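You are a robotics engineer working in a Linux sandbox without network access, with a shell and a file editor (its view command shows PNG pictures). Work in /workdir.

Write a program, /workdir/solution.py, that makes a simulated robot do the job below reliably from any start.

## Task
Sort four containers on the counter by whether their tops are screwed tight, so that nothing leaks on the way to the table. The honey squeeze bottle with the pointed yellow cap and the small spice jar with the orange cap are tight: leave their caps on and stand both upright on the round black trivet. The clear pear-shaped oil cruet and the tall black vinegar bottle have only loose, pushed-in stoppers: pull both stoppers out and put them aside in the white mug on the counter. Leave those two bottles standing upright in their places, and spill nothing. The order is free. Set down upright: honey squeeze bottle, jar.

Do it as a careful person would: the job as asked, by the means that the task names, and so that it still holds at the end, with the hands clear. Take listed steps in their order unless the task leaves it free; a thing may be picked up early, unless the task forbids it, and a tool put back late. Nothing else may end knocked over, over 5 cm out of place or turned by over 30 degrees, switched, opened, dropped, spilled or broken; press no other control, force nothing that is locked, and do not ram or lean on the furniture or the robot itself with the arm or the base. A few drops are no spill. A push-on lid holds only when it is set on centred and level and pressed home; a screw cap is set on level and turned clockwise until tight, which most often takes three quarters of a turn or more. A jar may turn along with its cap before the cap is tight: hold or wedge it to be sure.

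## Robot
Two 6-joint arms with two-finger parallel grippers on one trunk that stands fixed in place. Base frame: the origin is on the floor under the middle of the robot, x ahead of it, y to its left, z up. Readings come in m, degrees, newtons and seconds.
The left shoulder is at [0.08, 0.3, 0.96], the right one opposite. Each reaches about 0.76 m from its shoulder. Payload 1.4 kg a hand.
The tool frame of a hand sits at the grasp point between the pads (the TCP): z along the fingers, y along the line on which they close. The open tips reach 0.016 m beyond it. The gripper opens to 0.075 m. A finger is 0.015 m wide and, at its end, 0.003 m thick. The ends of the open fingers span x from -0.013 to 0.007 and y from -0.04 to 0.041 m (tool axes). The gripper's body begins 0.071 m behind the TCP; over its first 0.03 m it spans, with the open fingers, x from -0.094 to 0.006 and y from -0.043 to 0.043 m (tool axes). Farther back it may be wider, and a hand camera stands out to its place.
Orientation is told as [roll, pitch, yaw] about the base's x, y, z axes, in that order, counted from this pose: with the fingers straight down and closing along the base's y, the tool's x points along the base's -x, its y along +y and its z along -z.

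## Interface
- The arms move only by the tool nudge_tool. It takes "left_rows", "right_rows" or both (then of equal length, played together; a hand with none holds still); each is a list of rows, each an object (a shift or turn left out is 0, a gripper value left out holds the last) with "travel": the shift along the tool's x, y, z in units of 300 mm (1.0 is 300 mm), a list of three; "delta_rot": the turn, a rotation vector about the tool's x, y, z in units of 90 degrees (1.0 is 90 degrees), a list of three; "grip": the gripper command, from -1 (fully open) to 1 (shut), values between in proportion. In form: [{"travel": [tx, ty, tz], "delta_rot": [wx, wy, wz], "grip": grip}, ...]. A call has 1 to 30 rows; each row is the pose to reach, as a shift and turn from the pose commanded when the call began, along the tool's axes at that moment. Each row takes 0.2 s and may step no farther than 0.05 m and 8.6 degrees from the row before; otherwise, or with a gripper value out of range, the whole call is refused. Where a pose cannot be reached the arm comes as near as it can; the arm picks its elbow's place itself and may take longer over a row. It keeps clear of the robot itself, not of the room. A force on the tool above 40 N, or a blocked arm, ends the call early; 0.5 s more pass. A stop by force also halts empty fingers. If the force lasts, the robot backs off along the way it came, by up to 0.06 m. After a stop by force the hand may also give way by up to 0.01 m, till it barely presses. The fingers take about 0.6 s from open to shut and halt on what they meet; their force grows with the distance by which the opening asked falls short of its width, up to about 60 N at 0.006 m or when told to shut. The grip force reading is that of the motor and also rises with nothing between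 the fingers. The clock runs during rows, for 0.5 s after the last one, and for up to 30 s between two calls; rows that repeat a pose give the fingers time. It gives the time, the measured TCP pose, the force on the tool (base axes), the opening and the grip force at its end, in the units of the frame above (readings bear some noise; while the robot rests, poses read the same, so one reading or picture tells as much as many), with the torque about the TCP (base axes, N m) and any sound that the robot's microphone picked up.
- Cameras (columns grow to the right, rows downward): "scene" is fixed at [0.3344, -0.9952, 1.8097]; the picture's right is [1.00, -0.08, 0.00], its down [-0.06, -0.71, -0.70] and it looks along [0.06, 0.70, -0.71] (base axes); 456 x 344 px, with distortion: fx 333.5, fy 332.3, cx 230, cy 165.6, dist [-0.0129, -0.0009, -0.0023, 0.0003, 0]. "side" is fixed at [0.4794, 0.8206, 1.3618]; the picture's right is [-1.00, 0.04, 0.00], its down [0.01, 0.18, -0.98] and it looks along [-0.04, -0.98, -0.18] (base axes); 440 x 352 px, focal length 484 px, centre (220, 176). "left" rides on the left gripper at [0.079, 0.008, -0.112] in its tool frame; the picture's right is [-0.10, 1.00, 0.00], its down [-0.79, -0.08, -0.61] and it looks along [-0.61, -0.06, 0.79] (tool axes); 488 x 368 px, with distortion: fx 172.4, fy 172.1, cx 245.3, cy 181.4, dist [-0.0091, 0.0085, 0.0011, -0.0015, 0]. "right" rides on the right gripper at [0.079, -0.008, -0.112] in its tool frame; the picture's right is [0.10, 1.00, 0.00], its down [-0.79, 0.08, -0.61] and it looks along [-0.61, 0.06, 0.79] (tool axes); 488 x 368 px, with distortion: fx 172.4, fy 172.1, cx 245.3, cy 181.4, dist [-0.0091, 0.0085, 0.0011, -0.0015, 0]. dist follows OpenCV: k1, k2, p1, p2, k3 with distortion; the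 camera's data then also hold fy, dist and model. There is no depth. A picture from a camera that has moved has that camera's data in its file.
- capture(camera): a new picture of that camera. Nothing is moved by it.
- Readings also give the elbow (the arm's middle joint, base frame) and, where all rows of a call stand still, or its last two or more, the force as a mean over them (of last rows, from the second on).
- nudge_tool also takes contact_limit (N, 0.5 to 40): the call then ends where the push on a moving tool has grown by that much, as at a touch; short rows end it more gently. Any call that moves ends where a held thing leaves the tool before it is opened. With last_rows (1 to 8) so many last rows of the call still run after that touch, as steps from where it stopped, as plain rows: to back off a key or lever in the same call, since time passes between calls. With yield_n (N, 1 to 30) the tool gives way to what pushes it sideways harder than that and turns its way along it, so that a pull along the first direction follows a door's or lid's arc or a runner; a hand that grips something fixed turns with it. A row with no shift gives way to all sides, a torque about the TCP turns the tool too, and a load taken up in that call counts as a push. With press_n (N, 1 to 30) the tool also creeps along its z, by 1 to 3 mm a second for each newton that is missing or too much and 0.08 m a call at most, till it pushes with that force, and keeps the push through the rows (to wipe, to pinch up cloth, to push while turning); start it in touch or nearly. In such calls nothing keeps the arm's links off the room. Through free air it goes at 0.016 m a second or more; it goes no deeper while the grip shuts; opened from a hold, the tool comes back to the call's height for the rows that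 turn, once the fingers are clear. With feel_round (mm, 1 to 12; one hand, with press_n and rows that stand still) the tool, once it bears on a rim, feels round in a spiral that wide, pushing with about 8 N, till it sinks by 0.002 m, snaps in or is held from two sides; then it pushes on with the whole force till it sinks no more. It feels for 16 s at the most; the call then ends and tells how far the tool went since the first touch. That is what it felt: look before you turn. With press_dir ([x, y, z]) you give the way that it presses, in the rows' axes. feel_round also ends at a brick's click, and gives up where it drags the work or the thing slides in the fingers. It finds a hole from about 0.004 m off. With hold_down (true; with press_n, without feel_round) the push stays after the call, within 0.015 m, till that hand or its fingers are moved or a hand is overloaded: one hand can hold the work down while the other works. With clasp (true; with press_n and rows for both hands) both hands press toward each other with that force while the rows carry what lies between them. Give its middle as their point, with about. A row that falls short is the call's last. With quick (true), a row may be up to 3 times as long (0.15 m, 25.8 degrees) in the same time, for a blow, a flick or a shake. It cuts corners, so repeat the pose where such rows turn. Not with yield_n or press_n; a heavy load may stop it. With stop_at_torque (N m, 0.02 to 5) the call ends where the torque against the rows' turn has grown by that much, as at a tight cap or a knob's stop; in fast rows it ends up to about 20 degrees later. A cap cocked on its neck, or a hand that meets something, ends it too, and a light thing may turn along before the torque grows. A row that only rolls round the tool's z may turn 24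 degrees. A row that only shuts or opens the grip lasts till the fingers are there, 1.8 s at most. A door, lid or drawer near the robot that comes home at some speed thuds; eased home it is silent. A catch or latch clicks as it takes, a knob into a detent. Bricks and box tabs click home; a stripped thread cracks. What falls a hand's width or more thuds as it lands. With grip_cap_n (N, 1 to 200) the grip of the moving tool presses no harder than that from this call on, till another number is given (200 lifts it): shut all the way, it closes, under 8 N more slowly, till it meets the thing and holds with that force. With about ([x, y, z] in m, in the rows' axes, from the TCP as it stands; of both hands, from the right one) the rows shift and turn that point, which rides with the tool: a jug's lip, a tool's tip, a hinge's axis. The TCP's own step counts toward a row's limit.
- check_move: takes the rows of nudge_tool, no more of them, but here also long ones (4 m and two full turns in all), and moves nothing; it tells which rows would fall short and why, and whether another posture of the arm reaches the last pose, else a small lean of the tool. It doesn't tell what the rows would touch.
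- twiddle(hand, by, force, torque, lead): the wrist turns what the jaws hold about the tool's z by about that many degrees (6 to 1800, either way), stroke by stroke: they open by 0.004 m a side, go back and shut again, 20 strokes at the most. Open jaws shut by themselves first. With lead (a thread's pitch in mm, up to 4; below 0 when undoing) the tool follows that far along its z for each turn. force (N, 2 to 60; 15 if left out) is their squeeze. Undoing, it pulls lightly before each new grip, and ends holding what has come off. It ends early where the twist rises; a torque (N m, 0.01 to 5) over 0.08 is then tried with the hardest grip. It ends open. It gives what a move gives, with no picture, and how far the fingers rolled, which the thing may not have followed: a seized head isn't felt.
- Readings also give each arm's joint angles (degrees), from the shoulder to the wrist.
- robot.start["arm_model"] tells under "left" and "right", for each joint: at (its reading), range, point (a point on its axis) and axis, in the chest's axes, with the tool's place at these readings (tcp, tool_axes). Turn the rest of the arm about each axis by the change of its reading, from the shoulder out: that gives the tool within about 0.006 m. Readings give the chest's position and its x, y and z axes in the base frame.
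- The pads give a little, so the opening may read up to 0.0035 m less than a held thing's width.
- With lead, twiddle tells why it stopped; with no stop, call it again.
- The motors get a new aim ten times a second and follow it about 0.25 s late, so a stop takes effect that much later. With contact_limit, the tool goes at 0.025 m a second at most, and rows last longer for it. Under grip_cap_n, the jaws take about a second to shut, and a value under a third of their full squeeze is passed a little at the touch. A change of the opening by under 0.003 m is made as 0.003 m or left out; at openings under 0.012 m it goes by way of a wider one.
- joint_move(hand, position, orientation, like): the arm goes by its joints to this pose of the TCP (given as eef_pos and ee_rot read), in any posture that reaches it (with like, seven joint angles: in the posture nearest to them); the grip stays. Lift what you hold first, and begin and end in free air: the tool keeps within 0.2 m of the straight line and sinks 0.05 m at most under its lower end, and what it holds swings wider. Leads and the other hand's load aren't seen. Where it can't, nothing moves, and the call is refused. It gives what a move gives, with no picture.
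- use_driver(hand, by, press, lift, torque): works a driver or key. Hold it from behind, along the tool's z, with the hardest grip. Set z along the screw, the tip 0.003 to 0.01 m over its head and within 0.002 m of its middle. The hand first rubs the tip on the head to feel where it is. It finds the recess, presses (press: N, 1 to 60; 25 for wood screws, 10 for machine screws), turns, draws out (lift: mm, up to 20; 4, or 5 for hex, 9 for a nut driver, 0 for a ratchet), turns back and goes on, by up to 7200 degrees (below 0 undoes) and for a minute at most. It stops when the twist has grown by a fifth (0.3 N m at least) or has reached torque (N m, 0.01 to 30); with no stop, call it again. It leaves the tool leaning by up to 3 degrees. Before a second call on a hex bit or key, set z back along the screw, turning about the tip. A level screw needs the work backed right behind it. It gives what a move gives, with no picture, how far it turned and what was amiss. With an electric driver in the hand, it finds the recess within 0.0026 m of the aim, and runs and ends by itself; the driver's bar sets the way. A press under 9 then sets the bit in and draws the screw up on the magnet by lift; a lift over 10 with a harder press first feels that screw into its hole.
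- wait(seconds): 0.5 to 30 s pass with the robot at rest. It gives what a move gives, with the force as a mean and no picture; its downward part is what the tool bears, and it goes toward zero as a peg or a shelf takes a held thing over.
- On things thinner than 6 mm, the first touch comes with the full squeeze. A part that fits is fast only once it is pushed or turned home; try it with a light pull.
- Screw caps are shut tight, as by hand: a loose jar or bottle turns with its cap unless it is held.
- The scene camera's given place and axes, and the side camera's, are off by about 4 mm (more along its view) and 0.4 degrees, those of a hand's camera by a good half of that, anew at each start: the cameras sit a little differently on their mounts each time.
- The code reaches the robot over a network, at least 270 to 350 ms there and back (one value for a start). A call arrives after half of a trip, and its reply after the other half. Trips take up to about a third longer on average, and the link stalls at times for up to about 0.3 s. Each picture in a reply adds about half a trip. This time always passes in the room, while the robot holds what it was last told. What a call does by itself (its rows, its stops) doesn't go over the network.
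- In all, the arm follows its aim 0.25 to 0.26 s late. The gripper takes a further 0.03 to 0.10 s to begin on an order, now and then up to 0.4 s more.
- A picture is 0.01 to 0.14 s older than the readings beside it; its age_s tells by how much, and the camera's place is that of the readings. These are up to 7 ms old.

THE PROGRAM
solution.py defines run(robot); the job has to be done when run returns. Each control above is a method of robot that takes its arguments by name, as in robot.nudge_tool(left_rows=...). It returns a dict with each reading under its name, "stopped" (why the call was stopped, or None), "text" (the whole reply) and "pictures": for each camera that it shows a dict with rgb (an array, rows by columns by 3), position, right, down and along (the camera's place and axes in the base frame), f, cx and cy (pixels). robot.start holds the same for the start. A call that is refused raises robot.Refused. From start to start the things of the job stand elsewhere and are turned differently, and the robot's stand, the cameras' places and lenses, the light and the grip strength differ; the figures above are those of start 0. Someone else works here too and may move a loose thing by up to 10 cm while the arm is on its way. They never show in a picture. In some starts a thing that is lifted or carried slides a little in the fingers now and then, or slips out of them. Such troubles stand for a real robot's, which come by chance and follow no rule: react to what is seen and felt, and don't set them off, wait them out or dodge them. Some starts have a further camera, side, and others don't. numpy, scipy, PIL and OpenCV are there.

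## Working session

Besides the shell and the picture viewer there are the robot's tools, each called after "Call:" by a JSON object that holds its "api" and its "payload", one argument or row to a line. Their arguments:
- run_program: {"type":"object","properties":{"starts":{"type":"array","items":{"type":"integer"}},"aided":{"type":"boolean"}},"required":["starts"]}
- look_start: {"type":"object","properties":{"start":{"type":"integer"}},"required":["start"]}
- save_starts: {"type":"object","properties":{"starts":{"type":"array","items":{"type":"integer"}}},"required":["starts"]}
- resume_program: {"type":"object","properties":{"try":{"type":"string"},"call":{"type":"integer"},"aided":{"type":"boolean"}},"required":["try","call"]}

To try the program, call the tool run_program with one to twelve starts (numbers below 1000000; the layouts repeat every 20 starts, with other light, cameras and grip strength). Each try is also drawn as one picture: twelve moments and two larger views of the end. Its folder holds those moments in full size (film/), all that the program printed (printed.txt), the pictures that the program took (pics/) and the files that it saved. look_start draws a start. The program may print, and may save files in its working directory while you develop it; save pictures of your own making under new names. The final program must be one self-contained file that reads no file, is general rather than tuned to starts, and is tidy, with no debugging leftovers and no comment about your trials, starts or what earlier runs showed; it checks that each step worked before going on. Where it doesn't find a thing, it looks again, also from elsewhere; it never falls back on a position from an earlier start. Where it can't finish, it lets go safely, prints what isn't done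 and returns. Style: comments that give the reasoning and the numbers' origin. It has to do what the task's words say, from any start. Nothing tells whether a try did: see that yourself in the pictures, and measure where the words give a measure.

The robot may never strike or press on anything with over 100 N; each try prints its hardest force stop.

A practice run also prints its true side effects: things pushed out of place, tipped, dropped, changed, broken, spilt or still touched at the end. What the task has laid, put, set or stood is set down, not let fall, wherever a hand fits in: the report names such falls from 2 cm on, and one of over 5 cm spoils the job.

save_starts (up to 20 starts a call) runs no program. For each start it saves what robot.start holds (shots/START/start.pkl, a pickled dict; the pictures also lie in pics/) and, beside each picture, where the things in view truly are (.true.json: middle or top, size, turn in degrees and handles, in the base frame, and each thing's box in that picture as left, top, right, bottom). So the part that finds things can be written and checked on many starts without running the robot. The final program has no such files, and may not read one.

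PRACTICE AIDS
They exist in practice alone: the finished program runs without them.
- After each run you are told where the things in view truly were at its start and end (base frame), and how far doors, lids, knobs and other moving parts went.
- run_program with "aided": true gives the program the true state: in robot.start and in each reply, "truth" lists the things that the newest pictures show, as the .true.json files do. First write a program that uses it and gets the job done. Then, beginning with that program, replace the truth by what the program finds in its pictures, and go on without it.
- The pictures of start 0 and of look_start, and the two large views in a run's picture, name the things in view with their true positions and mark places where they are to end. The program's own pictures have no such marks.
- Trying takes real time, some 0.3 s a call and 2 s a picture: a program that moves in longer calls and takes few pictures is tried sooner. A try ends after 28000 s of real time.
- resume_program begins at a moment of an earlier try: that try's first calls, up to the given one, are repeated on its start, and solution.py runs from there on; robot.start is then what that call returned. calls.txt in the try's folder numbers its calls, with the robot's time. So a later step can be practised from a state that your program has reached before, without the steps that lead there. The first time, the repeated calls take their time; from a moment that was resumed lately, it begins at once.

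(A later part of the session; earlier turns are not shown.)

```bash
cd /workdir; cat dev/tail.py; cat dev/dev.sh dev/mk.sh; wc -l src/*.py
```

```text
# ---- dev only
import pickle as _pk, time as _tm, traceback as _tb
_NAME=dict(mug='white mug',jar='turmeric jar',honey='honey bottle',vinegar='balsamic vinegar bottle',trivet='trivet',cruet='olive oil cruet')
_LOG=[]; _TXT=[]
def _note(*a): _TXT.append(' '.join(str(x) for x in a))
class _Proxy:
    def __init__(s,r): s._r=r; s.start=r.start; s.Refused=r.Refused; _LOG.append(('start',{},r.start))
    def __getattr__(s,k):
        f=getattr(s._r,k)
        def g(**kw):
            r=f(**kw); _LOG.append((k,kw,r))
            ex=[l for l in r['text'].split('\n') if l and not l.startswith(('left_','right_','chest','time','left joints','right joints','taken'))]
            if ex: _note('  !!',len(_LOG)-1,ex)
            return r
        return g
def _trace(cls,name,after=None):
    f=getattr(cls,name)
    def g(self,*a,**k):
        d=[getattr(x,'name',None) or (f'{x.arm.name[0]} h{x.hold[0]*1000:.0f} y{x.pose[3]:.0f} p{x.pose[4]:.0f} m{x.merit*1000:.0f}' if isinstance(x,Grasp) else '') for x in a]
        if not after: _note(f'[{len(_LOG)-1}] {name}',*d)
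        r=f(self,*a,**k)
        if after: after(self,r,*a)
        return r
    setattr(cls,name,g)
def _truth(n):
    T={}
    for _,_,r in _LOG[-n:]:
        for t in r.get('truth',[]) or []:
            if 'centre' in t: T[t['name']]=t
    return T
def _foot(T,k):
    t=T.get(_NAME[k])
    if not t: return None
    p=np.array([*t['centre'][:2],t['foot_top_z'][0]])
    if k=='mug': p[:2]+=0.017*np.array([np.cos(np.radians(t['yaw'])),np.sin(np.radians(t['yaw']))])
    return p
def _errs(room,n):
    T=_truth(n); out=[]
    for k,t in room.things.items():
        p=_foot(T,k)
        if t.foot is None: out.append(k+' ?')
        elif p is not None: out.append(f"{k[:3]} {np.round((t.foot-p)*1000).astype(int).tolist()}"+(f" TILT{T[_NAME[k]]['tilt']}" if T[_NAME[k]]['tilt'] else ''))
    return ' '.join(out).replace(', ',',')
def _a_look(s,r,*a): _note(f'   look[{len(_LOG)-1}]',[t.name for t in r[1]] or '',_errs(s.room,len(r[0])))
def _a_locate(s,r,v,t,f,p=None): _note('   locate',t.name,None if r is None else np.round((r-f)*1000,1))
def _a_move(s,r,arm,way,pace): _note(f'   move[{len(_LOG)-1}]',arm.name[0],len(way)-1,np.round(way[-1][:3],3),np.round(way[-1][3:]),'miss',np.round((arm.pose()-way[-1])*[1e3,1e3,1e3,1,1],1),f'w{arm.weight:.2f} o{arm.opening*1000:.1f}')
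def _a_settle(s,r,arm,pose): _note(f'   settle[{len(_LOG)-1}]',np.round((arm.pose()-pose)*[1e3,1e3,1e3,1,1],1))
def _a_grip(s,r,arm,o,f=None): _note(f'   grip[{len(_LOG)-1}]',arm.name[0],o,f,'->',arm.opening)
def _a_survey(s,r): _note('survey',_errs(s.room,8),'edge',round(s.room.edge,3),'handle',s.things['mug'].handle,(_truth(8).get('white mug',{}).get('yaw',0)+180)%360)
for _n in [n for n in vars(Job) if n in ('take','carry','let_go','deliver','pull','stow','release','free_hand','uncork','recover','put_back','fetch','stand_down','raise_up','set_aside')]: _trace(Job,_n)
_trace(Job,'survey',_a_survey); _trace(Lookout,'look',_a_look); _trace(Lookout,'locate',_a_locate)
_trace(Driver,'move',_a_move); _trace(Driver,'settle',_a_settle); _trace(Driver,'grip',_a_grip)
_run=run
def run(robot):
    import builtins; np.set_printoptions(suppress=True,linewidth=200); pr=builtins.print; t0=_tm.time()
    def both(*a,**k): _note('PRINT',*a); pr(*a,**k)
    builtins.print=both
    try: _run(_Proxy(robot))
    except Exception: _note(_tb.format_exc()); pr(_tb.format_exc()[-700:])
    finally:
        builtins.print=pr
        _note('calls',len(_LOG),'real',round(_tm.time()-t0),'cpu',round(_tm.process_time()))
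        open('trace.txt','w').write('\n'.join(_TXT)+'\n'); _pk.dump(_LOG,open('log.pkl','wb'))
#!/bin/bash
cd /workdir; dev/mk.sh; cat dev/sol.py dev/tail.py > solution.py; python -c "import solution"
#!/bin/bash
cd /workdir; cat src/[a-y]_*.py > ${1:-dev/sol.py}
   71 src/a_head.py
  148 src/b_things.py
  166 src/c_arm.py
  198 src/d_view.py
  219 src/e_room.py
  388 src/f_plan.py
  102 src/g_drive.py
  112 src/h_look.py
  332 src/i_job.py
 1736 total
```

```bash
cd /workdir; cat src/a_head.py src/b_things.py src/c_arm.py
```

```text
"""Stands the honey bottle and the spice jar on the trivet, and puts the stoppers of
the oil cruet and the vinegar bottle into the mug.

The things are found by laying their outlines and colours over the pictures of all
cameras. The same pictures calibrate the arms, whose readings are some degrees off.
Each hand looks again just before it grips or lets go. A stopper sits tighter than
its bottle weighs, so one hand holds the bottle down while the other one pulls.

Units are metres, degrees and newtons, in the base frame, unless a name says otherwise.
"""
from collections import Counter
from contextlib import contextmanager
from dataclasses import dataclass, replace
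from functools import lru_cache

import cv2
import numpy as np
from scipy.ndimage import maximum_filter
from scipy.optimize import least_squares
from scipy.sparse import csr_matrix
from scipy.sparse.csgraph import dijkstra
from scipy.spatial import cKDTree
from scipy.spatial.transform import Rotation

MM = 0.001
UP = np.array([0.0, 0.0, 1.0])
COUNTER = 0.93  # height of the worktop
OPEN = 0.075  # the fingers' widest opening


class Trouble(Exception):
    """A step did not go as planned; the message tells what was seen or felt."""


def turn(axis, degrees):
    """Rotation matrices about x, y or z (axis 0, 1, 2), one for each angle."""
    angle = np.radians(np.asarray(degrees, float))
    i, j = (axis + 1) % 3, (axis + 2) % 3
    m = np.zeros(angle.shape + (3, 3))
    m[..., axis, axis] = 1
    m[..., i, i] = m[..., j, j] = np.cos(angle)
    m[..., j, i] = np.sin(angle)
    m[..., i, j] = -np.sin(angle)
    return m


def from_vector(degrees):
    return Rotation.from_rotvec(degrees, degrees=True).as_matrix()


def to_vector(matrix):
    return Rotation.from_matrix(matrix).as_rotvec(degrees=True)


def transposed(matrix):
    return np.swapaxes(matrix, -1, -2)


def grid(*axes):
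    """All combinations of the given values, one in each row."""
    return np.stack(np.meshgrid(*axes, indexing="ij"), -1).reshape(-1, len(axes))


def span(low, high, step):
    return np.arange(low, high + step / 2, step)


def norm(vectors):
    return np.linalg.norm(vectors, axis=-1)


# ---------------------------------------------------------------------------- things

# Colours are (log brightness, log red/green, log green/blue) less those of the worktop
# in the same picture, which takes out exposure and colour cast: (mean, spread).
COLOURS = {
    "orange": ((0.35, 0.49, 0.74), (0.6, 0.09, 0.20)),
    "yellow": ((0.50, 0.16, 0.85), (0.5, 0.08, 0.25)),
    "amber": ((0.30, 0.05, 0.01), (0.2, 0.06, 0.08)),
    "oil": ((0.12, 0.07, 0.30), (0.4, 0.08, 0.15)),
    "black": ((-0.85, -0.04, -0.06), (0.35, 0.08, 0.10)),
    "slate": ((-0.40, -0.08, -0.12), (0.35, 0.05, 0.06)),
    "white": ((0.95, -0.06, -0.03), (0.4, 0.05, 0.07)),
    "iron": ((-0.30, -0.07, -0.11), (0.3, 0.05, 0.06)),
    "wood": ((0.20, 0.45, 0.85), (0.9, 0.20, 0.35)),
}


@dataclass
class Part:
    """A round piece of a thing. Sizes are measured in calibrated pictures, in mm."""
    profile: tuple  # (radius, height above the thing's foot), from the bottom up
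    colour: str = None
    rims: tuple = ()  # which ends of the profile show as an edge: 0 bottom, -1 top

    def __post_init__(self):
        self.profile = np.array(self.profile, float) * MM


@dataclass(eq=False)
class Thing:
    name: str
    body: list
    stopper: "Thing" = None  # while it sits in the neck; its heights are the bottle's
    holds: np.ndarray = None  # see side_holds
    squeeze: float = 0.0
    weight: float = 0.0  # a first guess; the arm weighs it when it lifts
    hollow: float = 0.0  # inner radius
    foot: np.ndarray = None  # middle of the underside; None while that is unknown
    stand: int = 0  # counts the places where it has stood
    handle: float = None  # the direction in which a handle stands out
    place: np.ndarray = None  # where a bottle belongs, while it is away from there
    turned: float = 0.0  # by how much the hands have turned it

    @property
    def parts(self):
        return self.body + (self.stopper.body if self.stopper else [])

    @property
    def radius(self):
        return max(part.profile[:, 0].max() for part in self.parts)

    @property
    def height(self):
        return max(part.profile[:, 1].max() for part in self.parts)

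    @property
    def profile(self):
        return np.vstack([part.profile for part in self.parts])

    @property
    def loose_opening(self):
        """Fingers this far apart are free of it."""
        return min(2 * self.radius + 0.02, OPEN)

    def width(self, height):
        """What the fingers meet: their pads reach from 7 mm under the TCP to 13 mm over it."""
        radii, heights = self.profile.T
        return 2 * np.interp(height + span(-0.007, 0.013, MM), heights, radii).max()

    def balls(self, low=0.0):
        """Its surface from a height upward, as rings of small balls about its foot."""
        radii, heights = self.profile.T
        z, angle = grid(np.linspace(low, self.height, 12), np.radians(span(0, 315, 45))).T
        r = np.interp(z + 1e-6, heights, radii)
        return np.c_[r * np.cos(angle), r * np.sin(angle), z, np.full(len(z), MM)]

    def distance(self, points):
        """From points to its surface, negative inside; points are taken from its foot."""
        table = distance_table(tuple(map(tuple, self.profile)), self.hollow)
        row = np.clip(points[..., 2] / MM + 100.5, 0, 599).astype(int)
        column = np.minimum(norm(points[..., :2]) / MM + 0.5, 249).astype(int)
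        distance = table[row, column]
        if self.handle is not None:
            for ball in HANDLE @ turn(2, self.handle).T:
                distance = np.minimum(distance, norm(points - ball) - 0.010)
        return distance


HANDLE = np.array([(46, 0, 80), (60, 0, 76), (68, 0, 61), (67, 0, 44), (59, 0, 29),
                   (47, 0, 22)]) * MM  # the middle line of the mug's handle


@lru_cache
def distance_table(profile, hollow):
    """Distances to a round thing in 1 mm steps of height (from -0.1 m) and radius."""
    corners = np.array([(0, 0), *profile, (0, profile[-1][1])]) / MM + (0, 100)
    solid = cv2.fillPoly(np.zeros((600, 250), np.uint8), [corners.round().astype(np.int32)], 1)
    solid[110:, :round(hollow / MM)] = 0
    outside, inside = (cv2.distanceTransform(s, cv2.DIST_L2, 0) for s in (1 - solid, solid))
    return (outside - inside) * MM


def side_holds(heights, pitches):
    """Rows of (height of the TCP, how far it goes past the axis, pitch, price).

    The price is in metres of clearance: the first height and a deep grip hold best, and
    the fingertips serve only for what is out of reach otherwise.
    """
    holds = grid(heights, (0.006, -0.001, -0.007), pitches)
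    return np.c_[holds, 0.15 * (holds[:, 0] - heights[0]) + 0.8 * (0.006 - holds[:, 1])]


def make_things():
    """The things of the job, the ones that are easiest to see first."""
    # The hand's camera hangs 0.1 m under a level hand, so a low grip needs a steep hand,
    # which doesn't reach as far. The bottles are held 0.11 m under their stoppers, which
    # leaves room for the other hand.
    any_pitch, level = (0, 5, 10, 15, 22, 30, 38, 46), (0, 6, 12)
    return {
        "mug": Thing("mug", [Part([(39, 0), (34, 85), (35.5, 102)], "white", (0, -1))],
                     hollow=0.029),
        "jar": Thing("spice jar", [
            Part([(21.5, 0), (21.5, 78)], None, (0,)),
            Part([(19.5, 85), (19.5, 103)], "orange", (0, -1))],
            holds=side_holds((0.058, 0.090, 0.097), any_pitch), squeeze=25, weight=1.0),
        "honey": Thing("honey bottle", [
            Part([(24.5, 0), (24.5, 97), (12, 121)], "amber", (0,)),
            Part([(13.5, 121), (13.5, 137)], "yellow", (0,)),
            Part([(10, 137), (6, 169)], "yellow", (-1,))],
            holds=side_holds((0.070, 0.086, 0.126), any_pitch), squeeze=15, weight=1.3),
        "vinegar": Thing("vinegar bottle", [
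            Part([(24.5, 0), (24.5, 162), (20, 175)], "black", (0,)),
            Part([(20, 175), (10.5, 195), (10.5, 252)], "black")],
            Thing("vinegar bottle's stopper", [
                Part([(13.8, 252), (13.8, 268)], "slate", (0, -1)),
                Part([(3.5, 268), (3.5, 305)])]),
            holds=side_holds((0.140,), level), squeeze=45, weight=4.3),
        "trivet": Thing("trivet", [Part([(90, 0), (90, 18)], "iron", (0, -1))]),
        "cruet": Thing("oil cruet", [
            Part([(22, 0), (28, 10), (35, 25), (38, 42), (35.5, 60)], "oil", (0,)),
            Part([(35.5, 60), (30.5, 80), (22, 110), (14, 140), (11.5, 155), (11.5, 224)])],
            Thing("oil cruet's stopper", [
                Part([(13, 224), (13, 238)], "slate", (0, -1)),
                Part([(3.5, 238), (3.5, 283)])]),
            holds=side_holds((0.115,), level), squeeze=45, weight=4.4),
    }


# ------------------------------------------------------------------------------ arms

# Link lengths and joint ranges are those of robot.start["arm_model"]. The joints are
# counted so that both arms share the same formulas.
UPPER_ARM = 0.264
FOREARM = np.array([0.245, 0.0, 0.06])
WRIST = 0.074
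WRIST_TO_TCP = np.array([0.044, 0.0, 0.1664])  # in the tool's axes
LEVEL_TOOL = np.array([[0.0, 0, 1], [0, 1, 0], [-1, 0, 0]])  # fingers ahead, camera below
# The elbow is straight at 14 degrees; the arm follows rows only some degrees short of it.
JOINT_LOW = np.array([-140, -80, 24, -85, -80, -110])
JOINT_HIGH = np.array([140, 110, 165, 85, 80, 110])
STIFFNESS = np.array([80, 80, 80, 10, 10, 10])  # N m/rad, from the sag under known loads

# How far an arm may truly be from its readings (standard deviations): offsets of the six
# joints, shift and tilt of its base, shift and turn of its camera on the mount.
ARM_SPREAD = np.r_[0.8, 0.8, 1.0, 3.5, 2.5, 4.0, [0.006] * 3, 0.3, 0.8, 0.3,
                   [0.002] * 3, [0.25] * 3]
HAND_DOWN = np.array([0.0, 20, 80, 80, 0, 0])  # about where the read TCP is the true one


def forward(side, joints):
    """TCP, tool axes, and the places of shoulder, elbow and the two wrist joints."""
    q = np.moveaxis(np.asarray(joints, float), -1, 0)
    axes = turn(2, q[0])
    shoulder = np.array([0.06, 0.3 * side, 0.96]) + axes @ [0.02, 0, 0]
    axes = axes @ turn(1, q[1])
    elbow = shoulder + axes @ [0, 0, UPPER_ARM]
    axes = axes @ turn(1, q[2] - 90)
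    wrist = elbow + axes @ FOREARM
    axes = axes @ turn(1, q[3])
    swivel = wrist + axes @ [WRIST, 0, 0]
    axes = axes @ turn(2, q[4]) @ turn(0, q[5]) @ LEVEL_TOOL
    return swivel + axes @ WRIST_TO_TCP, axes, np.stack([shoulder, elbow, wrist, swivel], -2)


def inverse(side, tcp, axes):
    """Joints for a pose, with the elbow up; NaN where the arm is too short."""
    x, y, z = np.moveaxis(tcp - axes @ WRIST_TO_TCP - [0.06, 0.3 * side, 0.96], -1, 0)
    base = np.degrees(np.arctan2(y, x))
    rest = turn(2, -base) @ axes @ LEVEL_TOOL.T
    swivel = np.degrees(np.arcsin(np.clip(rest[..., 1, 0], -1, 1)))
    dip = np.arctan2(-rest[..., 2, 0], rest[..., 0, 0])
    rest = turn(2, -swivel) @ turn(1, -np.degrees(dip)) @ rest
    roll = np.degrees(np.arctan2(rest[..., 2, 1], rest[..., 1, 1]))
    out, high = np.hypot(x, y) - 0.02 - WRIST * np.cos(dip), z + WRIST * np.sin(dip)
    a, b = UPPER_ARM, norm(FOREARM)
    cosine = (out ** 2 + high ** 2 - a * a - b * b) / (2 * a * b)
    bend = np.arccos(np.where(abs(cosine) < 1, cosine, np.nan))
    shoulder = np.arctan2(out, high) - np.arctan2(b * np.sin(bend), a + b * np.cos(bend))
    elbow = bend + np.arctan2(FOREARM[2], FOREARM[0])
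    pitches = np.degrees([shoulder, elbow, dip - shoulder - elbow + np.pi / 2])
    return np.stack([base, *pitches, swivel, roll], -1)


def tool_axes(pose):
    """A pose is (x, y, z, yaw, pitch): the fingers close level and point down by pitch."""
    return turn(2, pose[..., 3]) @ turn(1, pose[..., 4]) @ LEVEL_TOOL


def hand_balls(opening):
    """The hand as groups of balls (x, y, z, radius) in the tool's axes; each is convex.

    The sizes are the ones given for the gripper, filled in from pictures of it.
    """
    def block(xs, ys, zs, radius):
        points = grid(xs, ys, zs)
        return np.c_[points, np.full(len(points), radius)] * MM

    half = opening / MM / 2
    groups = []
    for s in (-1, 1):
        # A finger is a wedge: 3 mm thick at its tip, 25 mm thick and 60 mm tall at its root.
        groups.append(np.vstack([
            block([-10, 4], [s * (half + 2)], [12], 4),
            block([-14, 3], [s * (half + 5)], [-3], 6),
            block([-22, 1], [s * (half + 8)], [-20], 9),
            block([-38, -20, -3], [s * (half + 12)], [-40, -60], 13)]))
    wide = max(half + 15, 33)
    groups.append(block([-84, -57, -30, -3], np.linspace(-wide, wide, 5), [-72], 10))  # slides
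    groups.append(block([-80, -44, -8], [-29, 0, 29], [-86], 14))  # rail
    groups.append(block([-44], [0], [-110, -138, -166, -195], 33))  # motor
    groups.append(block([-75, -105], [0], [-160, -195], 32))  # wrist motor
    groups.append(block([10, 35, 60], [0], [-127], 10))  # camera stalk
    groups.append(block([86], [0], [-124], 15))  # camera
    return groups


class Arm:
    """One arm: what it reads, what it was told, and where it truly is."""

    def __init__(self, name, side):
        self.name, self.side = name, side
        self.error = np.zeros(len(ARM_SPREAD))
        self.joints = self.opening = None
        self.told = None  # the joints of the commanded pose
        self.holds = None  # the thing in its fingers
        self.grasp = None  # how it holds that
        self.width = None  # the opening with which it took that
        self.load = None  # the balls of what it holds, in the tool's axes
        self.weight = 0.0  # the upward force that it adds for its load

    def read(self, reply):
        q = reply[self.name + "_joint angles"]
        s = self.side
        self.joints = np.array([-s * q[0], q[1], q[3], q[4], s * (q[5] - 90), -s * q[6]])
        self.opening = reply[self.name + "_opening"]

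    def has_hold(self):
        return self.opening > self.width - 0.005

    def check_hold(self):
        if not self.has_hold():
            raise Trouble(f"the {self.holds.name} has slipped in the fingers")

    def mount(self, error):
        """Turn and shift that take the arm's nominal base to its true one."""
        tilt = from_vector(error[9:12])
        read, off = forward(self.side, [HAND_DOWN, HAND_DOWN + error[:6]])[0]
        return tilt, read + error[6:9] - tilt @ off

    def place(self, joints, error=None):
        """The true TCP, tool axes and joint places at these joint readings."""
        error = self.error if error is None else error
        tilt, shift = self.mount(error)
        tcp, axes, links = forward(self.side, joints + error[:6])
        return tcp @ tilt.T + shift, tilt @ axes, links @ tilt.T + shift

    def solve(self, pose, slack=0):
        """The joint readings that truly give this pose; NaN where there are none.

        Plans keep the joints in their ranges; a move may take some degrees of slack.
        """
        tilt, shift = self.mount(self.error)
        q = inverse(self.side, (pose[..., :3] - shift) @ tilt, tilt.T @ tool_axes(pose))
        q -= self.error[:6]
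        fit = (q >= JOINT_LOW - slack) & (q <= JOINT_HIGH + 0.5 * slack)
        return np.where(fit.all(-1, keepdims=True), q, np.nan)

    def pose(self, joints=None):
        tcp, axes, _ = self.place(self.joints if joints is None else joints)
        x, y, z = axes[:, 2]
        return np.r_[tcp, np.degrees([np.arctan2(y, x), np.arctan2(-z, np.hypot(x, y))])]

    def braced(self, joints, force):
        """The joints to ask for so that the soft arm stays at these and lifts with force."""
        steps = np.asarray(joints)[..., None, :] + 0.5 * np.eye(6)
        rise = forward(self.side, steps)[0][..., 2] - forward(self.side, steps - np.eye(6))[0][..., 2]
        return joints + np.degrees(np.degrees(rise) * force / STIFFNESS)

    def balls(self, joints, opening, load=None):
        """The arm as groups of balls in the base frame, for any number of postures."""
        tcp, axes, links = self.place(joints)
        groups = []
        for group in hand_balls(opening) + ([] if load is None else [load]):
            centres = tcp[..., None, :] + group[:, :3] @ transposed(axes)
            radii = np.broadcast_to(group[:, 3:], centres.shape[:-1] + (1,))
            groups.append(np.concatenate([centres, radii], -1))
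        for i, radii in enumerate([[50, 45, 45, 45, 58], [58, 54, 50, 48, 48, 48, 50], [50, 46]]):
            share = np.linspace(0, 1, len(radii))[:, None]
            centres = links[..., i, None, :] * (1 - share) + links[..., i + 1, None, :] * share
            radii = np.broadcast_to(np.array(radii)[:, None] * MM, centres.shape[:-1] + (1,))
            groups.append(np.concatenate([centres, radii], -1))
        return groups
```

```bash
cd /workdir; cat src/i_job.py
```

```text
# --------------------------------------------------------------------------- the job

# From here a hand's camera sees the whole worktop, and the hand is short of its edge.
FOLDED = np.array([0.0, -35, 85, 80, 0, 0])
ATTEMPTS = 5  # failures of one step before it is given up


def home(arm):
    return np.array([0.29, 0.3 * arm.side, 1.18, 0, 48])


class Job:
    def __init__(self, robot):
        self.robot = robot
        self.driver = Driver(robot)
        self.arms = list(self.driver.arms.values())
        self.room = Room(self.driver.arms)
        self.planner = Planner(self.room)
        self.lookout = Lookout(robot, self.room)
        things = self.room.things
        self.mug, self.trivet = things["mug"], things["trivet"]
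        self.bottles = [things["vinegar"], things["cruet"]]
        self.tight = [things["honey"], things["jar"]]
        self.stoppers = [bottle.stopper for bottle in self.bottles]
        self.strays = []  # stoppers that have slipped out of the fingers
        self.failures = Counter()

    # ---- looking

    def survey(self):
        """Finds the things from two places of each hand, and calibrates the arms."""
        lookout, driver = self.lookout, self.driver
        first = [lookout.view(arm.name, self.robot.start["pictures"][arm.name]) for arm in self.arms]
        for arm in self.arms:
            driver.grip(arm, 0)
        driver.play({arm: between(arm.joints, FOLDED, 16) for arm in self.arms})
        views = [lookout.view(arm.name) for arm in self.arms]
        self.room.calibrate()
        for arm in self.arms:
            inward = np.array([0.31, 0.09 * arm.side, 1.15, 0, 40])
            driver.move(arm, [arm.pose(), inward], BRISK)
            views.append(lookout.view(arm.name))
            driver.move(arm, [inward, home(arm)], BRISK)
        views += [lookout.view(camera) for camera in lookout.fixed]
        self.room.calibrate()
        lookout.find(views, self.room.things.values())
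        for view in first:
            self.room.aim(view)
        lookout.find_edge(first + views)
        lookout.find_handle(views)

    def look_out(self, arm):
        """The hand's view of a room in which nothing has moved."""
        views, moved = self.lookout.look(arm)
        if moved:
            raise Trouble(f"the {moved[0].name} stands elsewhere now")
        return views[0]

    # ---- one hand

    def way_to(self, arm, goal):
        start = arm.pose(np.clip(arm.joints, JOINT_LOW + 1, JOINT_HIGH - 1))
        return self.planner.route(arm, start, goal, arm.opening, arm.load)

    def travel(self, arm, goal):
        way = self.way_to(arm, goal)
        if way is None:
            raise Trouble(f"the {arm.name} hand has no free way")
        self.driver.move(arm, way, BRISK)

    def reach(self, thing, grasp, opening, parts=None):
        """Brings the open fingers around a thing; returns the grasp as it came out."""
        arm, planned = grasp.arm, grasp
        self.driver.grip(arm, opening)
        self.travel(arm, grasp.before)
        for near in (False, True):
            foot = self.lookout.locate(self.look_out(arm), thing, thing.foot, parts)
            if foot is None and not near:
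                raise Trouble(f"the {arm.name} hand doesn't see the {thing.name} before it")
            grasp = grasp if foot is None else planned.at(foot)
            if norm(grasp.foot - planned.foot) > 0.016:
                raise Trouble(f"the {thing.name} isn't where it was expected")
            if not near:
                self.driver.move(arm, [arm.pose(), grasp.before, grasp.pose], GENTLE)
            self.driver.settle(arm, grasp.pose)
        return grasp

    def close(self, thing, grasp, width, force):
        arm = grasp.arm
        self.driver.grip(arm, 0, force)
        if not -0.007 < arm.opening - width < 0.005:  # the pads give by up to 3.5 mm
            found = arm.opening
            self.driver.grip(arm, max(found, width) + 0.02)
            raise Trouble(f"the fingers close to {found / MM:.0f} mm on the {thing.name}, "
                          f"not to {width / MM:.0f} mm")
        arm.holds, arm.grasp, arm.width = thing, grasp, arm.opening

    def take(self, thing, pick):
        """Grips a standing thing; returns the grasp as it came out."""
        pick = self.reach(thing, pick, OPEN)
        self.close(thing, pick, thing.width(pick.hold[0]), thing.squeeze)
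        pick.arm.load = pick.load(thing)
        return pick

    def track(self, arm):
        """Notes that a held thing is where the hand is now."""
        thing, grasp, pose = arm.holds, arm.grasp, arm.pose()
        foot = pose[:3] + turn(2, pose[3] - grasp.pose[3]) @ (grasp.foot - grasp.pose[:3])
        self.room.put(thing, foot)
        thing.turned += pose[3] - grasp.pose[3]
        arm.grasp = replace(grasp, foot=foot, pose=np.r_[pose[:4], grasp.pose[4]])
        arm.grasp = arm.grasp.at(np.r_[foot[:2], self.room.support(thing, foot[:2])])

    def carry(self, arm, put):
        """Lifts the thing in a hand and stands it down elsewhere, still gripped."""
        thing, pick, driver = arm.holds, arm.grasp, self.driver
        higher = (pick.pose[2] - pick.foot[2]) - (put.pose[2] - put.foot[2])  # after a slide
        put = replace(put, pose=shifted(put.pose, higher * UP))
        way = self.planner.carry_route(thing, pick, put)
        if way is None:
            raise Trouble(f"there is no free way for the {thing.name}")
        if thing in self.bottles and thing.place is None:
            thing.place, thing.turned = pick.foot, 0.0
        arm.weight = arm.weight or thing.weight
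        driver.move(arm, [arm.pose(), way[0]], GENTLE)
        for leg in zip(way, way[1:]):
            arm.check_hold()
            driver.weigh(arm, leg[0])
            driver.move(arm, leg, GENTLE)
        arm.check_hold()
        self.track(arm)
        self.look_out(arm)
        driver.move(arm, [way[-1], put.pose], GENTLE)
        self.stand_down(arm)
        if abs(arm.pose()[2] - put.pose[2]) > 0.012:
            raise Trouble(f"the {thing.name} doesn't stand at the height that was expected")

    def stand_down(self, arm):
        """Takes the hand's lift off a held thing, till that keeps the hand up by standing."""
        pose = np.r_[arm.pose()[:4], arm.grasp.pose[4]]
        arm.weight = -1.0
        for _ in range(4 if arm.opening > 0.005 else 0):
            self.driver.move(arm, [pose, pose], GENTLE)
            if arm.pose()[2] > pose[2] - 0.005:
                break
            pose[2] = arm.pose()[2]
        self.driver.relax(arm)
        self.track(arm)
        arm.grasp.pose[2] = arm.pose()[2]
        self.room.put(arm.holds, arm.grasp.foot)

    def let_go(self, arm, before=None):
        """Opens, and leaves by the pose from which a hand would come to the thing."""
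        thing = arm.holds
        self.driver.grip(arm, thing.loose_opening)
        arm.holds = arm.load = None
        if before is not None:
            self.driver.move(arm, [arm.pose(), before], GENTLE)
        self.lookout.look(arm)
        self.travel(arm, home(arm))

    # ---- steps

    def transfer(self, thing, plan):
        if not plan:
            raise Trouble(f"no hand can bring the {thing.name} to where it is to go")
        pick, put = plan
        self.take(thing, pick)
        self.carry(pick.arm, put)
        self.let_go(pick.arm, put.before)

    def deliver(self, thing):
        """Stands a thing on the trivet, or else where a hand can bring it there from."""
        self.transfer(thing, self.planner.delivery(thing) or self.planner.relay(thing))

    def put_back(self, bottle):
        self.transfer(bottle, self.planner.homecoming(bottle))

    def uncork(self, bottle):
        plan = self.planner.uncorking(bottle)
        if not plan:
            raise Trouble(f"the hands can't both reach the {bottle.name}")
        pick, hold, pull = plan
        holder, puller, in_place = pick.arm, pull.arm, pick is hold
        pick = self.take(bottle, pick)
        if not in_place:
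            self.carry(holder, hold)
        self.pull(bottle, holder, pull)
        release = self.way_to_mug(puller)
        if release:  # if the holder is in the way, the stopper waits for the next step
            self.release(puller, *release)
        if not in_place:
            self.carry(holder, pick)
        self.let_go(holder, pick.before)

    def pull(self, bottle, holder, grasp):
        """Pulls the stopper out of a bottle that the other hand holds."""
        puller, driver, stopper = grasp.arm, self.driver, bottle.stopper
        grasp = self.reach(bottle, grasp, AROUND_STOPPER, bottle.parts[1:])
        self.close(stopper, grasp, 2 * stopper.radius, 60)
        stances, pops = {arm: arm.joints for arm in self.arms}, driver.pops
        try:
            # The arms are springs, so they are told the poses that give these forces. In
            # small steps, the pulling hand jumps no higher than it must.
            for force in span(6, HARDEST_PULL, 2):
                driver.play({holder: [holder.braced(stances[holder], 1 - force)] * 3,
                             puller: [puller.braced(stances[puller], force)] * 3})
                if puller.pose()[2] > grasp.pose[2] + 0.04:
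                    break
        finally:
            driver.relax(holder, puller)
            risen = puller.pose()[2] > grasp.pose[2] + 0.04
            if driver.pops > pops or (risen and puller.has_hold() and holder.has_hold()):
                puller.load = grasp.load(bottle, stopper.body[0].profile[0, 1])
                bottle.stopper = None
                holder.load = holder.grasp.load(bottle)
            else:
                puller.holds = None
        if bottle.stopper:
            driver.grip(puller, AROUND_STOPPER)
            raise Trouble(f"the {stopper.name} doesn't come out")
        puller.check_hold()

    def way_to_mug(self, arm):
        """A way to a pose above the mug, and the pose below that for letting go; or None."""
        for pose in self.planner.releases(arm, alone=False)[:4]:
            way = self.way_to(arm, shifted(pose, 0.04 * UP))
            if way is not None:
                return way, pose
        return None

    def stow(self, stopper):
        arm = next(arm for arm in self.arms if arm.holds is stopper)
        release = self.way_to_mug(arm)
        if not release:
            raise Trouble(f"the {arm.name} hand has no free way to the mug")
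        self.release(arm, *release)

    def release(self, arm, way, pose):
        """Lets the stopper down into the mug's mouth, and opens there."""
        driver, planned = self.driver, self.mug.foot
        driver.move(arm, way, BRISK)
        arm.check_hold()
        foot = self.lookout.locate(self.look_out(arm), self.mug, self.mug.foot)
        if foot is None:
            raise Trouble(f"the {arm.name} hand doesn't see the mug under it")
        pose = shifted(pose, foot - planned)
        driver.move(arm, [arm.pose(), pose], GENTLE)
        driver.settle(arm, pose)
        arm.check_hold()
        driver.grip(arm, 0.036)
        arm.holds = arm.load = None
        driver.move(arm, [pose, way[-1]], GENTLE)
        self.travel(arm, home(arm))

    def fetch(self, stopper):
        raise Trouble(f"the {stopper.name} isn't in sight")

    # ---- after a trouble

    def free_hand(self, arm):
        """Stands down what a hand holds, unless that is a stopper, and takes the hand home."""
        thing = arm.holds
        if thing in self.stoppers:
            if arm.has_hold():
                return
            self.strays.append(thing)
            arm.holds = arm.load = None
        elif thing:
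            self.track(arm)
            off_rim = abs(norm(thing.foot[:2] - self.trivet.foot[:2]) - self.trivet.radius)
            if arm.has_hold() and off_rim < thing.radius + 0.008:
                spots = self.planner.trivet_spots(thing) if thing in self.tight else []
                spots = [spot for spot, _ in sorted(spots, key=lambda spot: spot[1])[:4]]
                spots += list(self.planner.free_spots(thing, thing.foot)[:12])
                put = self.planner.refuge(thing, arm.grasp, spots)
                if put:
                    self.carry(arm, put)
            self.stand_down(arm)
            return self.let_go(arm)
        if norm(arm.pose()[:3] - home(arm)[:3]) > 0.02:
            self.travel(arm, home(arm))

    def recover(self):
        """One hand may have to wait for the other, so each gets more than one turn."""
        for arm in sorted(self.arms, key=lambda arm: arm.holds is not None) * 3:
            try:
                self.free_hand(arm)
            except Trouble as trouble:
                print(f"While freeing the {arm.name} hand: {trouble}.")

    # ---- the whole

    def open_steps(self):
        """What is left to do, in order: rows of a step, its thing, and what is amiss."""
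        steps = [(self.stow, arm.holds, "is not in the mug")
                 for arm in self.arms if arm.holds in self.stoppers]
        for bottle in self.bottles:
            if bottle.stopper:
                steps.append((self.uncork, bottle, "still has its stopper"))
            if bottle.place is not None and bottle.foot is not None:
                if norm(bottle.foot - bottle.place) < 0.025 and abs(bottle.turned) < 23:
                    bottle.place = None
                elif not bottle.stopper or self.failures[self.uncork, bottle] >= ATTEMPTS:
                    steps.append((self.put_back, bottle, "is not in its place"))
        steps += [(self.fetch, stopper, "is not in the mug") for stopper in self.strays]
        for thing in self.tight:
            if norm(thing.foot[:2] - self.trivet.foot[:2]) > self.trivet.radius - thing.radius:
                steps.append((self.deliver, thing, "is not on the trivet"))
        return steps

    def run(self):
        self.survey()
        for _ in range(30):
            # A step that has failed waits till the others, which may clear its way, are tried.
            steps = sorted(self.open_steps(), key=lambda step: self.failures[step[:2]])
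            if not steps or self.failures[steps[0][:2]] >= ATTEMPTS:
                break
            step, thing, _ = steps[0]
            try:
                step(thing)
            except Trouble as trouble:
                print(f"Trouble with the {thing.name}: {trouble}.")
                self.failures[step, thing] += 1
                self.recover()
            self.lookout.look(*self.arms)
        amiss = [f"the {thing.name} {what}" for _, thing, what in self.open_steps()]
        print("Not done: " + "; ".join(amiss) + "." if amiss else "Done.")


def run(robot):
    Job(robot).run()
```

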